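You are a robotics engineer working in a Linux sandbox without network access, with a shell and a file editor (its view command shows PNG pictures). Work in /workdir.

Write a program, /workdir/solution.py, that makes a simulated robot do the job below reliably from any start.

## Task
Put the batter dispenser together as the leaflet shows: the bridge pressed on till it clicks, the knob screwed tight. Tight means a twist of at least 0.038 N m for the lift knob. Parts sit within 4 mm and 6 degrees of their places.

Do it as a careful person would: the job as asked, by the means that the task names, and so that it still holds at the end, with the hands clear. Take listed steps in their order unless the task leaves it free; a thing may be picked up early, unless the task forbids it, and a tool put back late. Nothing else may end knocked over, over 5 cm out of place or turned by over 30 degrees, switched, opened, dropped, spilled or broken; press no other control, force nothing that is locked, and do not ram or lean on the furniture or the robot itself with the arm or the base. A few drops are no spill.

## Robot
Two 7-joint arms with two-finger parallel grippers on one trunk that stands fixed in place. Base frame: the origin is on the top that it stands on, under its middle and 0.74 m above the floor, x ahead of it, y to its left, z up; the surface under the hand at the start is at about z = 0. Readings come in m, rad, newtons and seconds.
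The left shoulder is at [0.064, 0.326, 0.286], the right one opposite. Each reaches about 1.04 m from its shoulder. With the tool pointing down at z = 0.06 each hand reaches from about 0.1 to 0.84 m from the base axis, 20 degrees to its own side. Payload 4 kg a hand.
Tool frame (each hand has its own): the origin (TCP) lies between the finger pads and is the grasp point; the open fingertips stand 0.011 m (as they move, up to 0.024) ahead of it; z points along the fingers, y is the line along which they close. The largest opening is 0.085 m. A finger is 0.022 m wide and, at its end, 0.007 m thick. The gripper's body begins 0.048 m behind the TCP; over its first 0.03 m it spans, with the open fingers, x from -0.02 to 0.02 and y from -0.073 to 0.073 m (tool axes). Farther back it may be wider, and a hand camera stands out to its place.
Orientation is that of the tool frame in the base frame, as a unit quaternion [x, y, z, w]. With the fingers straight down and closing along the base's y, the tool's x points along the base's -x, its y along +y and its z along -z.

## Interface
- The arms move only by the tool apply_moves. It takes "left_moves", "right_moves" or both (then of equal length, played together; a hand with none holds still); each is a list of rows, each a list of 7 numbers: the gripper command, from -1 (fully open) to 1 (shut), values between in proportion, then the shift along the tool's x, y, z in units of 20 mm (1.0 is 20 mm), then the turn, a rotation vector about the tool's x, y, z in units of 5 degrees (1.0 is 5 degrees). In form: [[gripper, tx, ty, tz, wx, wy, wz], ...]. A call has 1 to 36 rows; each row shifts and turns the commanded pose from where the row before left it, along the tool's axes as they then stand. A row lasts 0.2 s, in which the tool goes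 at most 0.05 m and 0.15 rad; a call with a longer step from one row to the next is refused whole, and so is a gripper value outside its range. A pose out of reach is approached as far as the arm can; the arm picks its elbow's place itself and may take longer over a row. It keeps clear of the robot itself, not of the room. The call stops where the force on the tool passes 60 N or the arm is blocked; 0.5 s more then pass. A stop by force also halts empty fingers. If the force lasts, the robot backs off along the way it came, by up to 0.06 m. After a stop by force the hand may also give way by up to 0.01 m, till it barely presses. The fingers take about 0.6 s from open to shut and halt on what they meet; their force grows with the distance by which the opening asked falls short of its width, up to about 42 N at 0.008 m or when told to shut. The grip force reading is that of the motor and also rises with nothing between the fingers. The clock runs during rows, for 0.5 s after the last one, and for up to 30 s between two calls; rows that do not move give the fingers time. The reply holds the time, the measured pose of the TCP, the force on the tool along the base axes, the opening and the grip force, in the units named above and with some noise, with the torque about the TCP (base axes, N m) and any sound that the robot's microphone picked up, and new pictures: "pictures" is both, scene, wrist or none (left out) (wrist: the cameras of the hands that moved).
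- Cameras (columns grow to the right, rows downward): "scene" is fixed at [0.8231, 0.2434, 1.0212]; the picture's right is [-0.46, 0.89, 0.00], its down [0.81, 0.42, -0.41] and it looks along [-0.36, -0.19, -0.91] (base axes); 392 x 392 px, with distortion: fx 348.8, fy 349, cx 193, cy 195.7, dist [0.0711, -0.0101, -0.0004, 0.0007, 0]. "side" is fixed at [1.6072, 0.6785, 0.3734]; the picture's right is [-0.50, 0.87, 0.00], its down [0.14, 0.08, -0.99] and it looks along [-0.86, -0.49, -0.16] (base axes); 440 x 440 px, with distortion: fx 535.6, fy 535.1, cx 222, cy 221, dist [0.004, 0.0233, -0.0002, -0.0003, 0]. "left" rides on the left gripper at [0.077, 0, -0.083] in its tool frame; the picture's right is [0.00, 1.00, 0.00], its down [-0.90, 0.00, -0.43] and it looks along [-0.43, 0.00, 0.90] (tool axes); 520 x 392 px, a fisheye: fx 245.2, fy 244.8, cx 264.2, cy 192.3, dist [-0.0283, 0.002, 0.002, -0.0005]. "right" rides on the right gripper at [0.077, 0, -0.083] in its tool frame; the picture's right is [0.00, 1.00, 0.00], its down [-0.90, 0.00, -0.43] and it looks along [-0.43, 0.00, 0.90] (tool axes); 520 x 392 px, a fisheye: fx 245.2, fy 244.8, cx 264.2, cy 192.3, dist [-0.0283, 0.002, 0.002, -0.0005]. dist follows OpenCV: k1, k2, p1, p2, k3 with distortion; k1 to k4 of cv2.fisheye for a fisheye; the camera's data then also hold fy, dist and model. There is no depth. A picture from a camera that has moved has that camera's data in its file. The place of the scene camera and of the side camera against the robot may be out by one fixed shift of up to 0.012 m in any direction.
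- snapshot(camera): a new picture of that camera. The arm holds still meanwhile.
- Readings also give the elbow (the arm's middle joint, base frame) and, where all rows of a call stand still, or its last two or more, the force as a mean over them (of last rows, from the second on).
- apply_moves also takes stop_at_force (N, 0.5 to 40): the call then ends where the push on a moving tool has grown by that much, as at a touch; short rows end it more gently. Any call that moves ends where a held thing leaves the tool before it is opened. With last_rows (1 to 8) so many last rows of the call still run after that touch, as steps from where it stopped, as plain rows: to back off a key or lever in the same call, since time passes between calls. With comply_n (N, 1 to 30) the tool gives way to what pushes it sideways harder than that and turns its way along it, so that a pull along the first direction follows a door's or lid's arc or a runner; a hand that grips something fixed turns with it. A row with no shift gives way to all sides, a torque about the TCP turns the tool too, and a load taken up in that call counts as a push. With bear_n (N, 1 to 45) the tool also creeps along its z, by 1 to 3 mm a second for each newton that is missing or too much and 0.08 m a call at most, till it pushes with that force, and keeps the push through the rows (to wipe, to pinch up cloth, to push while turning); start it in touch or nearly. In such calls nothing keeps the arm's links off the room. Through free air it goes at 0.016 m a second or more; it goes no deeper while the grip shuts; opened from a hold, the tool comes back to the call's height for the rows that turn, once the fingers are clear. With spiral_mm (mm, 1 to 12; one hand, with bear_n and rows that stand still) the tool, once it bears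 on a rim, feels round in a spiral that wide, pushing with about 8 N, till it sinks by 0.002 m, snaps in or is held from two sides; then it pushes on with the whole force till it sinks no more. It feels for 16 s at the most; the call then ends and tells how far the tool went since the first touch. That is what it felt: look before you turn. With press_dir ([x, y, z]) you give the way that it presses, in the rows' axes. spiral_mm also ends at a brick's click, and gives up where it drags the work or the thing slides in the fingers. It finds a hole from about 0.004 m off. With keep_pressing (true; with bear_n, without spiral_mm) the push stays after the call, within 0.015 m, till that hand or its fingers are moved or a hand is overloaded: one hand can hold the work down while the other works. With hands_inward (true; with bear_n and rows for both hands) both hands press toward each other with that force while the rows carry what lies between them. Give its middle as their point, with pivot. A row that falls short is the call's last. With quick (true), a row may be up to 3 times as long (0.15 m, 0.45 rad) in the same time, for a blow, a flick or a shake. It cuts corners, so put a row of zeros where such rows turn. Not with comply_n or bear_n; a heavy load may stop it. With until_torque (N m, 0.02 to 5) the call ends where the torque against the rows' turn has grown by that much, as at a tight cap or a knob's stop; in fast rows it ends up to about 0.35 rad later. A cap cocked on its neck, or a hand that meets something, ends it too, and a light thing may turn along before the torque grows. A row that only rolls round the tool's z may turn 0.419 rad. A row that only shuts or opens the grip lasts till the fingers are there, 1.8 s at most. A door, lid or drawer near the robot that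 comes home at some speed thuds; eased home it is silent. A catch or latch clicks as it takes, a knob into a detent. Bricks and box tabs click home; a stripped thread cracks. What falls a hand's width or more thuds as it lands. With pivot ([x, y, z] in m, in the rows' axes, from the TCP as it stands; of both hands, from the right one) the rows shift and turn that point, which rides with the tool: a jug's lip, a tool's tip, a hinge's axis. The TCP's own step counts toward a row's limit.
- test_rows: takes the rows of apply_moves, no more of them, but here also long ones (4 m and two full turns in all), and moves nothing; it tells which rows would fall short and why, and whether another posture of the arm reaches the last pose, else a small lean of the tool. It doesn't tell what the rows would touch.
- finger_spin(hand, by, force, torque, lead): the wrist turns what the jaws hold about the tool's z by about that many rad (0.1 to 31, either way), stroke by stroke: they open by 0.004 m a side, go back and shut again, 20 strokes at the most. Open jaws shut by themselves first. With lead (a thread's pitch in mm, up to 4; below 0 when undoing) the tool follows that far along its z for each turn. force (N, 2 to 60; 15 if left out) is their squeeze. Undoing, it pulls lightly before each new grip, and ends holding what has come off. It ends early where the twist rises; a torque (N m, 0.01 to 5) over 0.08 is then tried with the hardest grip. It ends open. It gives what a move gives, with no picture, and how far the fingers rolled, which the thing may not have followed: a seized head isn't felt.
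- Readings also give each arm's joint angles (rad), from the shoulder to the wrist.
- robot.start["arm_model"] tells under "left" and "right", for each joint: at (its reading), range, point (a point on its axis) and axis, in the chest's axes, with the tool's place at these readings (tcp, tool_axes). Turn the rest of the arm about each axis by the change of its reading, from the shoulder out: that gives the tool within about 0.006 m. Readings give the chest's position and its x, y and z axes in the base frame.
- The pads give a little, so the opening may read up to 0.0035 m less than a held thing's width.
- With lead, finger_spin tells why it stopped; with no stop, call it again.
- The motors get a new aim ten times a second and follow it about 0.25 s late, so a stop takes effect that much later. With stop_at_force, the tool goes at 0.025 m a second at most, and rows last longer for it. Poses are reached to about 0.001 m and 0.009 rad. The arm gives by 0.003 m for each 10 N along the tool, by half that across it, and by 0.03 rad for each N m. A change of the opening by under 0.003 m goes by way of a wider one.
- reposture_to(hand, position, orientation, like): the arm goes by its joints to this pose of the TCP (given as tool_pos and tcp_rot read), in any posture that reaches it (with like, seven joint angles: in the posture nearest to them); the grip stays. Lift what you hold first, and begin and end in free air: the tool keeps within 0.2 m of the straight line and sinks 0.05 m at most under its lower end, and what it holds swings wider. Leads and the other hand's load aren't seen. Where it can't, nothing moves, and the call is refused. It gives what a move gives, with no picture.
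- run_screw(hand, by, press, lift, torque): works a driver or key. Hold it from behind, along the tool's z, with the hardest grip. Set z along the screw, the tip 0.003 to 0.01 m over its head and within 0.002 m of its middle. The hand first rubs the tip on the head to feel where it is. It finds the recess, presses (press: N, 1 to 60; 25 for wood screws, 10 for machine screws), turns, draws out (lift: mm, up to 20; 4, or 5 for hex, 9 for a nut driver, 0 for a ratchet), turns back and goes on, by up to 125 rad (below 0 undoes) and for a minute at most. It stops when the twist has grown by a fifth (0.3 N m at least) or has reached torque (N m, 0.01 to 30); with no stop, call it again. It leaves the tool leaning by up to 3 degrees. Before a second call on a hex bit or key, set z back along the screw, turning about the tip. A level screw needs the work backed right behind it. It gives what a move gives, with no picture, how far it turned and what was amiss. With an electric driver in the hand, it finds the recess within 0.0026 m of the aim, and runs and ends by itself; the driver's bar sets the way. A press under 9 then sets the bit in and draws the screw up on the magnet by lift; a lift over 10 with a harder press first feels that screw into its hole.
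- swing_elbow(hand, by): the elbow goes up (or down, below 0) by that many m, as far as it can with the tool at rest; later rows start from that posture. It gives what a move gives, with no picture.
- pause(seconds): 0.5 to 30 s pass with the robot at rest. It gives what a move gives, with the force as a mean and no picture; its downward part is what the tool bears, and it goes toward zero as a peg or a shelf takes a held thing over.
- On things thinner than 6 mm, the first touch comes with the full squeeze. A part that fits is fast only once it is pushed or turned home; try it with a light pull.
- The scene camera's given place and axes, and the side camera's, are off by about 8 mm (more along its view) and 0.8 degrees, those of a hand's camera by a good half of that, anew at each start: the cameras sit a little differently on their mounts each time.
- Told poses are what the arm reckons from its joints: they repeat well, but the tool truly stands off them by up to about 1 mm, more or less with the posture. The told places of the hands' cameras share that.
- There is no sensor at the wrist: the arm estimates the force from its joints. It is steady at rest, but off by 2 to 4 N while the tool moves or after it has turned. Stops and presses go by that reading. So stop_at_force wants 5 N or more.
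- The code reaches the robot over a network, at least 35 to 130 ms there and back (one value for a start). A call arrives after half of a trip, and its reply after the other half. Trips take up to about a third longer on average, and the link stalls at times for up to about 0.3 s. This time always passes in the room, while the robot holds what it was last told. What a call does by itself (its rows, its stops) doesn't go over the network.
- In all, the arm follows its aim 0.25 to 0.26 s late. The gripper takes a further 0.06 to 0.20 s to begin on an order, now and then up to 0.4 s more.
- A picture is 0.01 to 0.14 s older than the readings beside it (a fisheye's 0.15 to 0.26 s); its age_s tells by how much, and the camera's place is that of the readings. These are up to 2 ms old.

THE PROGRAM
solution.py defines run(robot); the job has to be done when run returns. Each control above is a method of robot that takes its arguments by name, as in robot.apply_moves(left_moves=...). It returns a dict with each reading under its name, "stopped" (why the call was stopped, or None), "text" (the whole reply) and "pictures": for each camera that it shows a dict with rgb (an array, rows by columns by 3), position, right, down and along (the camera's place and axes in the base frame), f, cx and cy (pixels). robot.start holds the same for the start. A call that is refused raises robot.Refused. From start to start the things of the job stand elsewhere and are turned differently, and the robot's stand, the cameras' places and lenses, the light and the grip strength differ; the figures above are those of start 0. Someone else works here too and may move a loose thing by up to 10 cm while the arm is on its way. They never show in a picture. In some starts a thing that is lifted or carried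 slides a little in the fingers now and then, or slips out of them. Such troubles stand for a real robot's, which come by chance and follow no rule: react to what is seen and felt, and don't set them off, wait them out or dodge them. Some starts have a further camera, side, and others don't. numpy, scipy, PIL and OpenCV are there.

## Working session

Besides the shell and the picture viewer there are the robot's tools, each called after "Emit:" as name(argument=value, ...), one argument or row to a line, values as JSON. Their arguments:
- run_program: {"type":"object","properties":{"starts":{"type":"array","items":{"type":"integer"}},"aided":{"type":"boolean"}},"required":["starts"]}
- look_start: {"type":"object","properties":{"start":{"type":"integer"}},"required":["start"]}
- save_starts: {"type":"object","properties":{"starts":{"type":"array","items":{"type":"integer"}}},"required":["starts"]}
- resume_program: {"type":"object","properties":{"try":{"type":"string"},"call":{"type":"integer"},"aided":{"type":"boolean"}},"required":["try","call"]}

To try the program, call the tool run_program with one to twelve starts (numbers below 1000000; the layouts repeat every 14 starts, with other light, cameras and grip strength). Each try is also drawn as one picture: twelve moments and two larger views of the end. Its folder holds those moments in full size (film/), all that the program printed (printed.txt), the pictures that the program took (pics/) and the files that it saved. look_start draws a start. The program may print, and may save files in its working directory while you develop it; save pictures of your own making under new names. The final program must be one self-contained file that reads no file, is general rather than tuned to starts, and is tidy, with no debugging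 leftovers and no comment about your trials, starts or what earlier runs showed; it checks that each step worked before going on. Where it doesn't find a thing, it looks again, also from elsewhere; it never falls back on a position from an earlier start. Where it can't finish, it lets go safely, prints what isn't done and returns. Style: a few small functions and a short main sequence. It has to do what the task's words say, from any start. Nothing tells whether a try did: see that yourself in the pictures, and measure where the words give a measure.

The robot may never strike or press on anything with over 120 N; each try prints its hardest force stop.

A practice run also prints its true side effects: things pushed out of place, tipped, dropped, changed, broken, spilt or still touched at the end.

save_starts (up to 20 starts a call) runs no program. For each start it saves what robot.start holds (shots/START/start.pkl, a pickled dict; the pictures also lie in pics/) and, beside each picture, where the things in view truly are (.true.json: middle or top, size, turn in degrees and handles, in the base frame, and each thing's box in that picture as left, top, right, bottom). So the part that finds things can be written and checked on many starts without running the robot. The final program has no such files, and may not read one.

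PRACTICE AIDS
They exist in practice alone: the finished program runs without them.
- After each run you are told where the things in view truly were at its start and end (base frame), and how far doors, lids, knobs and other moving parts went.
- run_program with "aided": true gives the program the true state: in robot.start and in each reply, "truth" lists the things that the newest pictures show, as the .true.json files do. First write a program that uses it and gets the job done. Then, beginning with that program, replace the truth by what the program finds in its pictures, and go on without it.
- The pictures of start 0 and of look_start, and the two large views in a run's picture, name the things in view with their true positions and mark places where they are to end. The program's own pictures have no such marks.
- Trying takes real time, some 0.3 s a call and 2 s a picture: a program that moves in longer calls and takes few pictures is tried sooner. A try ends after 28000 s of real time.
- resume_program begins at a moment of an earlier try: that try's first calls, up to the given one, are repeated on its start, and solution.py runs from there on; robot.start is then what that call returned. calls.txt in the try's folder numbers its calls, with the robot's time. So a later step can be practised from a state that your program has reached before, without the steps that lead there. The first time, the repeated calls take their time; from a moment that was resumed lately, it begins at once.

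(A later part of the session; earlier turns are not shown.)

```bash
cd /workdir/dev; sed -n 1,420p p3.py
```

```text
# ------------------------------------------------------------------- bench

class Bench:
    """The two hands, and what is known about the things on the table."""

    def __init__(self, robot):
        self.hands = left, right = Hand(robot, "left"), Hand(robot, "right")
        left.other, right.other = right, left
        self.at = {}
        self.riders = {STAND: {}, BLOCK: {part: pose(place) for part, place in ON_BLOCK.items()}}
        self.missing = {}             # things to be looked for, and about where they were last
        self.setbacks = 0
        self.table = self.clutter = None

    def holder(self):
        return next((hand for hand in self.hands if hand.load), None)

    def carrier(self, part):
        return next((base for base, riders in self.riders.items() if part in riders), part)

    def forget(self, part):
        for places in (self.at, self.missing, *self.riders.values()):
            places.pop(part, None)

    def where(self, part):
        base = self.carrier(part)
        return self.at[base] @ self.riders.get(base, {}).get(part, pose())

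    def layers(self, thing):
        return [(thing, pose()), *self.riders.get(thing, {}).items()]

    def points(self, *without):
        """Points on the trunk and on the things that have been found."""
        return np.concatenate([TRUNK, *(carry(T @ place, part.edges()[:, 0]) for thing, T in self.at.items()
                                        for part, place in self.layers(thing) if part not in without)])

    def discount(self, views, sought):
        """Marks the edges of the other things in the views, so that they count less for the one that is sought."""
        for view in views:
            for thing in self.at.keys() - {sought, POT}:
                for pixel in trace(view, self.layers(thing), self.at[thing], np.eye(12)[0], view.free)[0]:
                    cv2.circle(view.known, np.int32(pixel.round()).tolist(), 2, 1, -1)

    def search(self, thing, views, rests=(pose(),), middle=(0.45, 0, 0), half=0.6):
        """The best match of a thing within a square of the table, and the share of its edges that were found."""
        starts = [start for rest in rests for start in outlines(thing, rest, views, self.table, middle, half, 5)]
        starts += [(score, T @ alias) for score, T in starts for alias in thing.aliases]
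        fits = [(score, *fit(views, self.layers(thing), T, leeway(thing, T, 0.008))) for score, T in starts]
        return max(fits, key=lambda f: 0.5 * f[0] + f[2])[1:]

    def search_near(self, part, views, guesses, scatter):
        """The best match of a part that may lie askew on other things, near one of some poses."""
        shakes = RANDOM.normal(size=(10, 6)) * [scatter, scatter, 0.004, 0.1, 0.1, 0.15] * (np.arange(10) > 0)[:, None]
        starts = [pose(shake[:3]) @ T @ pose(rotation=shake[3:]) for T in guesses for shake in shakes]
        return best_fit(fit(views, self.layers(part), T, [0.008, 0.008, 0.004, 0.08, 0.08, 0.15 * has_heading(part, T)])
                        for T in starts)

    def search_fallen(self, part, views, last, seats):
        """The best match of a part that has been dropped or moved: on the table, or on the things under its last place."""
        self.discount(views, part)
        note("last", part, last, 0)
        far = self.search(part, views, part.rests, last[:3, 3], 0.25)
        note("far", part, *far)
        below = [pose([*last[:2, 3], 0.012], Z * yaw) @ rest for rest in part.rests[:2]
                 for yaw in heading(last) + (ROUND[::4] if lean(rest) else np.zeros(1))]
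        near = best_fit([self.search_near(part, views, [far[0], *seats], 0.008), self.search_near(part, views, below, 0.02)])
        near = self.search_near(part, views, [near[0]], 0.004)
        note("near", part, *near)
        T, share = clearly_better(far, near, 0.03)
        if part is CUP and abs(T[2, 2]) > 0.8 and looks_hollow(views, T) != (T[2, 2] > 0):
            T = T @ CUP.rests[-1]
        return T, share

    def locate(self, thing, views):
        """Updates a thing's pose from close views, also if it has been moved; gives how far it went."""
        before = self.at[thing]
        self.discount(views, thing)
        T, share = fit(views, self.layers(thing), before, leeway(thing, before, 0.003))
        if share < 0.85:
            rest = min(thing.rests, key=lambda rest: abs(lean(rest) - lean(before)))
            T, share = clearly_better((T, share), self.search(thing, views, [rest], before[:3, 3], 0.14))
        note("locate", thing, T, share)
        if share < 0.55:
            self.missing[thing] = before
            raise Trouble(f"the {thing.name} is not where it was")
        self.at[thing] = T
        return norm((T - before)[:3, 3]) + 0.1 * norm((T - before)[:3, 2])

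    def survey(self):
        """Pictures of the whole table, with both arms parked afterwards."""
        views = []
        for hand in self.hands:
            hand.rise(0.32)
            for yaw, tilt in ((2.1, 0), (0, 0), (0, 0.7), (-1.6, 0.3)):
                hand.swing(tool([0.38 + 0.1 * tilt, (0.22 + 0.12 * tilt) * hand.side, 0.5], yaw * hand.side, tilt))
                views.append(hand.look())
            hand.park()
        self.table = bare_colour(views)
        return views

    def calibrate(self, hand):
        """Finds how the hand's camera truly sits, from views of the stand with the wrist turned four ways."""
        for _ in range(3):
            middle = carry(self.at[STAND], np.array([0, 0.015, 0.30]))
            azimuth, views = np.arctan2(*(middle - hand.shoulder)[1::-1]), []
            for angle in (-2.4, -0.8, 0.8, 2.4):
                hand.swing(hand.within_reach(tool(middle, azimuth + angle * hand.side)))
                views.append(hand.look())
            hand.mount[:] = 0
            T, share = fit(views, self.layers(STAND), self.at[STAND], [0.004, 0.004, 0, 0, 0, 0.08, 0.004, 0.004] + [0.008] * 4)
            note("calibrate", STAND, T, share)
            if share > 0.8:
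                self.at[STAND] = T
                hand.park()
                return views
            hand.mount[:] = 0
            self.at[STAND] = self.search(STAND, views[-2:])[0]
        raise Trouble("the stand was not seen well enough")

    def take_stock(self, views, things):
        """Finds the things in the views, and notes as clutter whatever else hides the table."""
        for thing in things:
            self.at[thing], share = self.search(thing, views)
            note("stock", thing, self.at[thing], share)
            if share < 0.65:
                self.missing[thing] = self.at[thing]
        grid = ground([0.45, 0], 0.8, 0.01)
        covered, weights = cover(views, grid, self.table)
        bare = ((covered < 0.5) & (weights > 0)).any(0)
        beyond = grid[0, bare[abs(grid[:, 0, 0] - 0.15) < 0.2].mean(0) < 0.3, 1]
        for hand in self.hands:
            hand.room = max(hand.room, min(abs(beyond[beyond * hand.side > 0.33]), default=0.8) - 0.095)
            hand.depth = max(grid[bare.mean(1) > 0.15, 0, 0], default=0.6) - 0.085
        cells = grid[~bare]
        cells = cells[cKDTree(self.points()[:, :2]).query(cells[:, :2])[0] > 0.035]
        self.clutter = cKDTree(np.concatenate([cells + Z * z for z in np.arange(0.02, 0.27, 0.04)]))

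    def efforts(self, hand, part, paths):
        """For each path of tool poses: how hard it is on the arm, and how close the hand comes to things."""
        body, costs = gripper(part.width + 0.02), []
        known = cKDTree(self.points(part, *self.riders[STAND].keys() & {ROD}))
        margin = np.minimum(2 * body[:, 3] - 0.015, 0.03)
        for path in paths:
            cost = HOPELESS * ((carry(path[0], body[:, :3])[:, 2] < body[:, 3]).any() or path[0][2, 2] > 0.1)
            cost = cost or (hand.strain(path[0]) + hand.strain(path[-1]) + 20 * (1 + path[0][2, 2])
                            + 0.3 * abs(hand.posture(path[0]) - hand.read("joint angles"))[6])
            for T in path if cost < HOPELESS else ():
                for tree, weight in ((known, 3), (self.clutter, 0.5)):
                    gaps = tree.query(carry(T, body[:, :3]), distance_upper_bound=0.1)[0] - body[:, 3]
                    cost += weight * (np.clip(1 - gaps / margin, 0, 2) ** 3).sum()
            costs.append(cost)
        return np.array(costs) + RANDOM.uniform(0, 4 * self.setbacks, len(costs))

    def low_way(self, hand, T, top):
        """The corners of the lowest way to a pose that is clear for the hand and its load, if there is one."""
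        things = cKDTree(np.r_[self.points(), self.clutter.data])
        body = np.r_[gripper(hand.load.width), np.pad(carry(inv(hand.hold), hand.load.edges()[:, 0]), ((0, 0), (0, 1)))]
        aside = unit(np.cross(Z, (T - hand.pose)[:3, 3]))
        for height, detour in product(np.arange(T[2, 3], top, 0.04), (0, 0.1, -0.1, 0.2, -0.2)):
            start, end = (hand.within_reach(lifted(U, max(0, height - U[2, 3]))) for U in (hand.pose, T))
            corner = pose(detour * aside) @ between(start, end, 2)[1]
            poses = between(start, corner, 15) + between(corner, end, 15)
            gaps = [(things.query(carry(U, body[:, :3]))[0] - body[:, 3]).min() for U in poses]
            if min(gaps) > min(0.03, gaps[0], gaps[-1]) - 0.003 and max(map(hand.strain, poses)) < 30:
                if abs(np.diff([hand.read("joint angles"), *map(hand.posture, poses)], axis=0)).max() < 1:
                    return start, corner, end, T

    def bring(self, hand, T):
        """Takes a hand to a pose: with a load by a low way where there is one, else over everything."""
        top = 0.31 + abs(hand.hold[2, 3]) if hand.load else 0.32
        way = hand.load and self.low_way(hand, T, top)
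        note("low way", hand.load, hand, way[1]) if way else None
        if not way or any(hand.move(U, stop_at_force=12) for U in way):
            hand.travel(T, top)

    def easiest(self, hand, part, poses, hold, rise, back=0.0):
        """Among these poses of the part, the one that suits the hand best, with its cost."""
        costs = self.efforts(hand, part, [[T @ hold, *(backed(lifted(T @ hold, rise * f), back * f) for f in (0.3, 0.6, 1)),
                                           lifted(T @ hold, rise)] for T in poses])
        return costs.min(), poses[costs.argmin()]

    def seat(self, hand, part, hold):
        return self.easiest(hand, part, part.alike(lifted(self.at[STAND], part.seat)), hold, max(0.06, 0.2 - part.seat))

    def rod_hold(self, hand):
        """The best path to a level grip on the rod between bridge and knob, with its cost."""
        x, y = self.where(ROD)[:2, 3]
        poses = [pads([x, y, 0.207], yaw, np.pi / 2) for yaw in ROUND]
        paths = [[lifted(backed(T, 0.10), 0.06), backed(T, 0.06), T] for T in poses]
        other_arm = cKDTree(hand.other.limbs(hand.other.posture(tool([x, y, 0.25], 0))))
        gaps = np.array([other_arm.query(np.concatenate([hand.limbs(hand.posture(T)) for T in path]))[0].min() for path in paths])
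        costs = self.efforts(hand, ROD, paths) + 4000 * np.maximum(0.16 - gaps, 0)
        return costs.min(), paths[costs.argmin()]

    def spots(self, part, rest):
        """Poses of the part, so resting, on a clear place that both hands reach."""
        cells = ground([0.35, 0], 0.25, 0.01).reshape(-1, 3)
        room = cKDTree(np.r_[self.points(part), self.clutter.data][:, :2]).query(cells[:, :2])[0]
        spot = pose(cells[np.argmax(np.minimum(room, 0.12) - 0.1 * norm(cells - [0.32, 0, 0], axis=1))])
        return [spot @ spin(yaw) @ rest @ spin(angle) for yaw in ROUND for angle in part.spins[::12]]

    def plan(self, part, spots=None):
        """The best way to take the part to its seat, or to one of some spots: cost, hand, hold and the part's pose."""
        choices, place = [], self.where(part)
        for hand in self.hands:
            for hold in part.holds(place):
                cost, T = self.easiest(hand, part, part.alike(place), hold, part.pull, 0.08)
                if cost < HOPELESS:
                    cost += (self.easiest(hand, part, spots, hold, 0.08) if spots else self.seat(hand, part, hold))[0]
                choices.append((cost + hand.parked, hand, hold, T))
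        note("plan", part, choices)
        return min(choices, key=lambda choice: choice[0])


def best_fit(fits):
    return max(fits, key=lambda found: found[1])


def clearly_better(first, second, margin=0.05):
    """Of two fits, the second only if it explains the pictures clearly better."""
    return second if second[1] > first[1] + margin else first


def looks_hollow(views, T):
    """Whether the top of a standing cup shows a bright floor and a dark wall, rather than a plain underside."""
    top = ground(T[:3, 3], 0.015, 0.002) + Z * (carry(T, Z * 0.015)[2] + 0.015)
    shades = [np.percentile(sample(view.image, view.project(top)).sum(-1), (10, 90)) for view in views]
    note("hollow %s" % np.round([bright / dark for dark, bright in shades], 2), CUP, T, 0)
    return all(bright > 1.25 * dark for dark, bright in shades)


def leeway(thing, T, shift):
    """How far off the pose of a thing on the table may be."""
    return [shift, shift, 0.004 * (thing is HOPPER), 0, 0, 20 * shift * has_heading(thing, T)]


# ----------------------------------------------------------------- looking

FLANKS = ((-0.03, -0.06, 0.01), (-0.03, 0.06, 0.01))
CORNERS = ((-0.14, -0.10, 0.01), (-0.14, 0.10, 0.01), (0.03, 0.12, 0.01), (0.03, -0.12, 0.01))
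STEPS_DOWN = ((0, 0, 0.03), (0, 0, 0))


def look_round(bench, hand, T, offsets):
    """Pictures from places ahead of, beside and above a tool pose, as far as the known room allows."""
    ahead, views = unit(T[:3, 0] * [1, 1, 0]), []
    sides = sorted(hand.side * np.array([hand.room - 0.03, 0.03 - hand.other.room]))
    low, high = np.minimum([0.1, sides[0], 0], T[:3, 3]), np.maximum([hand.depth - 0.05, sides[1], 1], T[:3, 3])
    for offset in offsets:
        U = hand.within_reach(pose(np.clip(T[:3, 3] + offset @ np.array([ahead, np.cross(Z, ahead), Z]), low, high), turn(T)))
        if views:
            hand.move(U)
        else:
            bench.bring(hand, U)
        views.append(hand.look())
    return views


def overhead_views(bench, T, offsets=FLANKS):
    """Pictures from above a place, by an empty hand that reaches it."""
    hand = min(bench.hands, key=lambda hand: norm(T[:2, 3] - hand.shoulder[:2]) + 0.25 * hand.parked)
    hand.other.park()
    hand.rise(0.32)
    hand.grip(0.085)
    azimuth = np.arctan2(*(T[:3, 3] - hand.shoulder)[1::-1])
    return look_round(bench, hand, tool([*T[:2, 3], 0.31], azimuth + 0.3 * RANDOM.normal() * bool(bench.setbacks)), offsets)


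def in_hand(hand, views):
    """Corrects the hold by what the views show; the held part is then masked out of them."""
    middle, part = pose(0.012 * Z), hand.load
    layers = [(part, inv(hand.hold @ middle))]
    roll = 0.08 if len(part.spins) < 3 else 0.005
    steady = fit(views, layers, middle, [0.001, 0.001, 0.0003, 0.005, 0.008, 0.005], carried=True)
    depths = np.arange(0, max(0.001, part.edges()[:, 0, 2].max() - carry(hand.hold, 0.024 * Z)[2] - 0.002), 0.005)
    sunk = best_fit(fit(views, layers, inv(hand.hold) @ lifted(hand.hold, -depth) @ middle,
                        [0.001, 0.001, 0.003, 0.005, 0.008, roll], carried=True) for depth in depths)
    T, share = clearly_better(steady, sunk)
    askew = fit(views, layers, T, [0.004, 0.001, 0.003, 0.005, 0.08, roll], carried=True)
    T, share = clearly_better((T, share), askew, 0.12)
    hand.hold = inv(T @ layers[0][1])
    note("in hand", hand.load, views[-1].tool @ inv(hand.hold), share, T)
    for view in views:
        view.free = view.without(carry(view.tool @ inv(hand.hold), hand.load.edges()[:, 0]), view.clear)


def refine(bench, views, part, spread, shape=None):
    """Refits a part that is on the stand; gives the share of its edges that were found."""
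    T, share = fit(views, [(shape or part, pose())], bench.where(part), spread)
    note("refine", part, T, share)
    if share > 0.5:
        bench.riders[STAND][part] = inv(bench.at[STAND]) @ T
    return share


def on_seat(bench, thing, T):
    off = inv(lifted(bench.at[STAND], thing.seat)) @ T
    return thing in ORDER and norm(off[:3, 3]) < 0.006 and lean(off) < 0.08


def find(bench, thing, placed=False):
    """Looks where a thing has got to: on its seat, round where it was last, and then all over the table."""
    last = bench.missing.setdefault(thing, bench.at.get(thing))
    seats = thing.alike(lifted(bench.at[STAND], thing.seat)) if thing in ORDER and norm((last - bench.at[STAND])[:2, 3]) < 0.12 else []
    seats = sorted(seats, key=lambda U: norm(turn(inv(last) @ U)))[:1]
    T, share = last, 0
    if placed:
        T, share = fit(overhead_views(bench, last), bench.layers(thing), seats[0],
                       [0.001, 0.001, 0.002, 0.012, 0.012, 0.02 * has_heading(thing, pose())])
        note("seat", thing, T, share)
    if share < 0.62:
        views = overhead_views(bench, last, CORNERS)
        T, share = clearly_better((T, share), bench.search_fallen(thing, views, last, seats))
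    if share < 0.6:
        far = bench.search(thing, views + bench.survey(), thing.rests)[0]
        T, share = clearly_better((T, share), bench.search_fallen(thing, overhead_views(bench, far, CORNERS), far, []))
    if share < 0.55 - 0.01 * bench.setbacks:
        raise Trouble(f"the {thing.name} was not found")
    bench.forget(thing)
    if on_seat(bench, thing, T) and (placed or thing is not BRIDGE):
        bench.riders[STAND][thing] = inv(bench.at[STAND]) @ T
    else:
        bench.at[thing] = T


# ---------------------------------------------------------------- handling

def approach(bench, part, spots):
    """Brings an open hand round the part, looking at it on the way; gives the hand."""
    thing = bench.carrier(part)
    for _ in range(4):
        cost, hand, hold, T = bench.plan(part, spots)
        if cost > HOPELESS:
            bench.missing[thing] = bench.at[thing]
            break
        hand.other.park()
        hand.grip(0.085)
        hand.travel(backed(T @ hold, 0.10))
        for back in (0.10, 0.05):
            hand.move(backed(T @ hold, back), stop_at_force=10)
            if bench.locate(thing, [hand.look()]) > 0.025:
                break
            T = min(part.alike(bench.where(part)), key=lambda U: norm(turn(inv(T) @ U)))
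        else:
            hand.grip(part.width + 0.025)
            if not hand.move(T @ hold, 0.005, stop_at_force=7) or norm((hand.pose - T @ hold)[:3, 3]) < 0.002:
                hand.settle(T @ hold)
                hand.hold = hold
                return hand
            bench.setbacks += 1
        hand.move(backed(hand.pose, 0.05))
    raise Trouble(f"the hand did not get to the {part.name}")


def fetch(bench, part, spots=None):
    """Picks the part up and lifts it clear; gives the hand that holds it."""
    hand = approach(bench, part, spots)
    width = hand.grip(0)
    note("gripped", part, hand)
    if part is HOPPER:
        bench.at.setdefault(POT, pose(bench.at[HOPPER][:3, 3] * [1, 1, 0]))
    bench.forget(part)
    if abs(width - part.width) > 0.0035:
        raise Trouble(f"the fingers missed the {part.name}")
    hand.load, hand.said = part, ""
    hand.move(lifted(hand.pose, part.pull), 0.01)
    hand.move(hand.within_reach(backed(hand.pose, 0.04)))
    return hand


def centred(goal, T, height=0.0):
    """The goal, moved level onto the point at this height on the axis of T."""
    return pose((carry(T, Z * height) - goal[:3, 3]) * [1, 1, 0]) @ goal


def lower(hand, target):
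    """Goes down to just under the target or till it touches; gives the height that is left."""
    if hand.pose[2, 3] < target[2, 3] + 0.05 or not hand.move(lifted(target, 0.045), 0.005, stop_at_force=7):
        hand.move(lifted(target, -0.003), 0.0015, stop_at_force=7)
    return hand.pose[2, 3] - target[2, 3]


def set_down(hand, goal, slack):
    """Lowers the held part to within slack of the goal, trying a little to each side wherever it is stopped."""
    across = hand.pose[:3, 1]
    nudges = [pose(0.0015 * (x * np.cross(Z, across) + y * across))
              for x, y in ((0, 0), (1, 0), (-1, 0), (0, 1), (0, -1), (2, 0), (-2, 0))]
    tries, least = [goal], np.inf
    while tries:
        goal = tries.pop(0)
        hand.move(lifted(goal @ hand.hold, hand.pose[2, 3] - (goal @ hand.hold)[2, 3]))
        left = lower(hand, goal @ hand.hold)
        note("down" if left < slack else "stuck", hand.load, hand, goal @ hand.hold)
        if left < slack:
            return goal
        if left < least - 0.004:
            tries, least = [nudge @ goal for nudge in nudges], left
        hand.move(lifted(hand.pose, 0.005))
    raise Trouble(f"the {hand.load.name} does not go in")


def press(hand, force):
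    """Presses the held part down, feeling round a little for the way in."""
    hand.play([pose()] * 8, bear_n=force, spiral_mm=2.5, press_dir=(-hand.pose[2, :3]).tolist())
    note("pressed", hand.load, hand)


def let_go(hand):
    hand.load = None
    hand.grip(float(hand.read("grip_width")) + 0.02)
    hand.move(lifted(hand.pose, 0.06), 0.01)


def put_down(bench, hand, spots):
    """Sets the held part on the table in whichever of these poses is easiest."""
    part = hand.load
    spot = bench.easiest(hand, part, spots, hand.hold, 0.08)[1]
    bench.bring(hand, lifted(spot @ hand.hold, 0.05))
```

```bash
cd /workdir/dev; sed -n '421,$p' p3.py
```

```text
    lower(hand, spot @ hand.hold)
    note("put", part, hand, spot @ hand.hold)
    let_go(hand)
    bench.at[part] = spot


def arrange(bench, part):
    """Sets the part down afresh, a step more upright each time, till a hand can take it to its seat."""
    for _ in range(3):
        tipped = lean(bench.where(part))
        if (tipped < 0.7 or part in (HOPPER, ROD)) and bench.plan(part)[0] < AWKWARD:
            return
        spots = bench.spots(part, [rest for rest in part.rests if rest is part.rests[0] or lean(rest) < tipped - 0.7][-1])
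        put_down(bench, fetch(bench, part, spots), spots)
        if tipped > 0.7:
            find(bench, part)


# ---------------------------------------------------------------- mounting

def aim(bench, hand):
    """Carries the held part to above its place; gives its pose when mounted, and views of that place."""
    part = hand.load
    clear = 0.045 if part is CUP else 0.255 if ROD in bench.riders[STAND] else 0.2
    for _ in range(3):
        goal = bench.seat(hand, part, hand.hold)[1]
        hover, before = lifted(goal, clear - part.seat) @ hand.hold, bench.at[STAND]
        if hover[2, 2] > -0.5:  # the camera of a level hand cannot see the stand below it
            bench.bring(hand, hand.within_reach(hover))
            in_hand(hand, [hand.look()])
            return goal, []
        views = look_round(bench, hand, hover, STEPS_DOWN if part is CUP else FLANKS)
        in_hand(hand, views)
        if bench.locate(STAND, views) < 0.02:
            return bench.at[STAND] @ inv(before) @ goal, views
    raise Trouble("the stand does not stay in place")


def over_tip(bench, hand, goal, views):
    """Brings the held part just over the rod's tip; gives its pose when it stands on the tip."""
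    if refine(bench, views, ROD, [0.0003, 0.0003, 0.0005, 0.012, 0.012], TIP) < 0.5:
        raise Trouble("the rod's tip was not seen")
    start = lifted(centred(goal, bench.where(ROD), 0.176), 0.233 - goal[2, 3])
    hand.move(lifted(start, 0.012) @ hand.hold)
    hand.settle(lifted(start, 0.008) @ hand.hold)
    return start


def snap_on(hand):
    for force in (12, 16, 20):
        if "snap" not in hand.said:
            press(hand, force)
    if "snap" not in hand.said:
        raise Trouble("the bridge did not click")


def insert(bench, hand):
    """Puts the held part in its place, lets go and looks whether it sits there."""
    part = hand.load
    goal, views = aim(bench, hand)
    if part in (HOPPER, ROD, BRIDGE):
        base = HOOP if part is HOPPER else HOPPER
        refine(bench, views, base, [0.001, 0.001, 0.001, 0.005, 0.005, 0.01 * (base is HOOP)])
        goal = centred(goal, bench.where(base), {HOPPER: 0, ROD: 0.02, BRIDGE: 0.12}[part])
    if part is KNOB:
        lower(hand, centred(goal, over_tip(bench, hand, goal, views)) @ hand.hold)
        note("on tip", KNOB, hand)
        press(hand, 9)
    elif part is SPRING:
        threaded = set_down(hand, lifted(over_tip(bench, hand, goal, views), -0.025), 0.004)
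        lower(hand, lifted(centred(goal, threaded), 0.013) @ hand.hold)
    elif part is BRIDGE:
        set_down(hand, lifted(over_tip(bench, hand, goal, views), -0.025), 0.004)
        set_down(hand, goal, 0.012)
        snap_on(hand)
    else:
        set_down(hand, goal, 0.0025 if part is CUP else 0.006)
    let_go(hand)
    bench.missing[part] = goal
    find(bench, part, placed=True)


def mount(bench, part):
    """Takes a part to its place, from wherever it is now."""
    if part not in bench.riders[STAND] and not bench.holder():
        arrange(bench, part)
        fetch(bench, part)
    if bench.holder():
        insert(bench, bench.holder())
    if part not in bench.riders[STAND]:
        raise Trouble(f"the {part.name} does not sit in its place")


# ---------------------------------------------------------------- screwing

def steady_rod(bench, helper):
    """Takes the rod in a level grip above the bridge, so that it cannot turn."""
    helper.other.park()
    helper.rise(0.32)
    helper.grip(0.05)
    far, near, T = bench.rod_hold(helper)[1]
    helper.swing(far)
    helper.move(near, stop_at_force=10)
    refine(bench, [helper.look()], BRIDGE, [0.001, 0.001, 0.0005, 0, 0, 0.01])
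    T = centred(T @ pose(0.012 * Z), bench.where(BRIDGE), 0.027) @ pose(-0.012 * Z)
    helper.grip(0.03)
    helper.move(T, 0.005, stop_at_force=8)
    helper.settle(T)
    width = helper.grip(0)
    note("gripped", ROD, helper)
    if abs(width - ROD.width) > 0.003:
        raise Trouble("the second hand missed the rod")


def reach_knob(bench, hand, T):
    """Brings the open hand from above to this pose round the knob, centred on it."""
    hand.grip(0.06)
    hand.travel(lifted(T, 0.04), 0.42)
    if refine(bench, [hand.look()], KNOB, [0.002, 0.002, 0.0005]) < 0.5:
        raise Trouble("the knob was not seen on the rod")
    T = centred(T, bench.where(KNOB), KNOB.waist)
    if hand.move(T, 0.005, stop_at_force=8):
        raise Trouble("the hand did not get round the knob")
    hand.settle(T)


def spin_until(hand, torque, angle):
    """Screws on by at most this angle; tells whether the twist rose to the torque."""
    hand.call("finger_spin", hand=hand.name, by=angle, force=15, torque=torque, lead=1.0)
    note("spun", KNOB, hand)
    return "twist" in hand.reply["text"]


def tighten(hand):
    """Runs the knob down and makes it tight, with the rod pressed into its seat so that it does not turn along."""
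    helper = hand.other
    if any(spin_until(hand, 0.03, 20) for _ in range(6)):
        for force in (5, 8, 10):
            helper.play([pose()] * 8, bear_n=force, press_dir=(-helper.pose[2, :3]).tolist(), keep_pressing=True)
            if spin_until(hand, 0.06, 0.5):
                return
    raise Failure("the knob did not get tight")


def screw(bench):
    """Screws the knob, which sits on the rod's tip, tight while the other hand holds the rod."""
    upright = pose(bench.where(KNOB)[:3, 3])
    hold, choices = KNOB.holds(upright)[0], []
    for hand in bench.hands:
        cost, T = bench.easiest(hand, KNOB, KNOB.alike(upright), hold, 0.08)
        choices.append((cost + bench.rod_hold(hand.other)[0], hand, T @ hold))
    note("plan", KNOB, choices)
    _, hand, T = min(choices, key=lambda choice: choice[0])
    try:
        steady_rod(bench, hand.other)
        reach_knob(bench, hand, T)
        tighten(hand)
    finally:
        leave_rod(hand.other)
        hand.other.park()


def leave_rod(helper):
    """Withdraws the other hand upward, and then the level one from under the knob."""
    if not helper.other.parked:
        let_go(helper.other)
        helper.other.rise(0.42)
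        helper.other.park()
    if helper.pose[2, 3] < 0.3:
        helper.grip(0.03)
        helper.move(backed(helper.pose, 0.06))
        helper.move(lifted(backed(helper.pose, 0.04), 0.06))


def square_up(bench):
    """Turns the bridge, and the hopper with it, square with the stand again if the screwing has turned them."""
    for _ in range(4):
        views = overhead_views(bench, bench.at[STAND])
        refine(bench, views, BRIDGE, [0.001, 0.001, 0.0005, 0, 0, 0.05])
        bench.locate(STAND, views)
        refine(bench, views, BRIDGE, [0.001, 0.001, 0.0005, 0, 0, 0.05])
        skew = (heading(bench.riders[STAND][BRIDGE]) + np.pi / 2) % np.pi - np.pi / 2
        say("skew", np.degrees(skew), TRUE.get("bridge"), TRUE.get("stand"))
        if abs(skew) < np.radians(2.5):
            return
        hold = pads([-0.038, 0, 0.0105 + overhang(0.3)], 0, 0.3)
        _, T, hand = min(((*bench.easiest(hand, BRIDGE, BRIDGE.alike(bench.where(BRIDGE)), hold, 0.1), hand)
                          for hand in bench.hands), key=lambda choice: choice[0] + choice[2].parked)
        hand.other.park()
        hand.grip(0.035)
        hand.travel(lifted(T @ hold, 0.02))
        hand.move(T @ hold, 0.005, stop_at_force=6)
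        hand.grip(0.016)
        hand.move(hand.pose @ inv(hold) @ spin(-skew) @ hold, 0.001, stop_at_force=10)
        let_go(hand)
    raise Failure("the bridge does not sit square")


# ----------------------------------------------------------- the whole job

def draw_clear(bench):
    """Opens the hands that carry nothing, and lifts both clear."""
    for hand in bench.hands:
        if not hand.parked and not hand.load:
            let_go(hand)
        hand.rise(0.32)


def recover(bench):
    """Makes ready for another try: notes a part that has left the fingers as missing, or at times takes a new grip."""
    bench.setbacks += 1
    bench.missing.pop(STAND, None)
    hand = min(bench.hands, key=lambda hand: hand.parked)
    for part in ORDER:
        if part not in (hand.load, *bench.at, *bench.missing) and bench.carrier(part) is part:
            bench.missing[part] = hand.pose @ inv(hand.hold)
    draw_clear(bench)
    if hand.load not in (None, ROD) and bench.setbacks % 2 == 0:
        put_down(bench, hand, bench.spots(hand.load, pose()))


def persevere(bench, step, *arguments):
    """Does a step, and starts it over where it fails."""
    bench.setbacks = 0
    for attempt in range(10):
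        try:
            if attempt:
                recover(bench)
            for thing in list(bench.missing):
                find(bench, thing)
            return step(bench, *arguments)
        except Trouble as trouble:
            print(f"Trying again: {trouble}.")
    raise Failure("too many tries failed")


def give_up(bench, reason):
    """Tells what is not done, and sets down what is held."""
    left = [part.name for part in ORDER if part not in bench.riders[STAND]]
    print(f"Not done: {reason}. Not mounted: {', '.join(left) or 'nothing'}.")
    draw_clear(bench)
    hand = bench.holder()
    if hand:
        put_down(bench, hand, bench.spots(hand.load, pose()))


def run(robot):
    bench = Bench(robot)
    try:
        views = bench.survey()
        bench.at[STAND] = bench.search(STAND, views)[0]
        for hand in bench.hands:
            views += bench.calibrate(hand)
        bench.take_stock(views, (BLOCK, CUP, HOOP, HOPPER, BRIDGE))
        for part in ORDER:
            persevere(bench, mount, part)
        persevere(bench, screw)
        persevere(bench, square_up)
    except (Trouble, Failure, robot.Refused) as reason:
        with suppress(Trouble, robot.Refused):
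            give_up(bench, reason)
    for hand in bench.hands:
        with suppress(Trouble, robot.Refused):
            hand.park()
```

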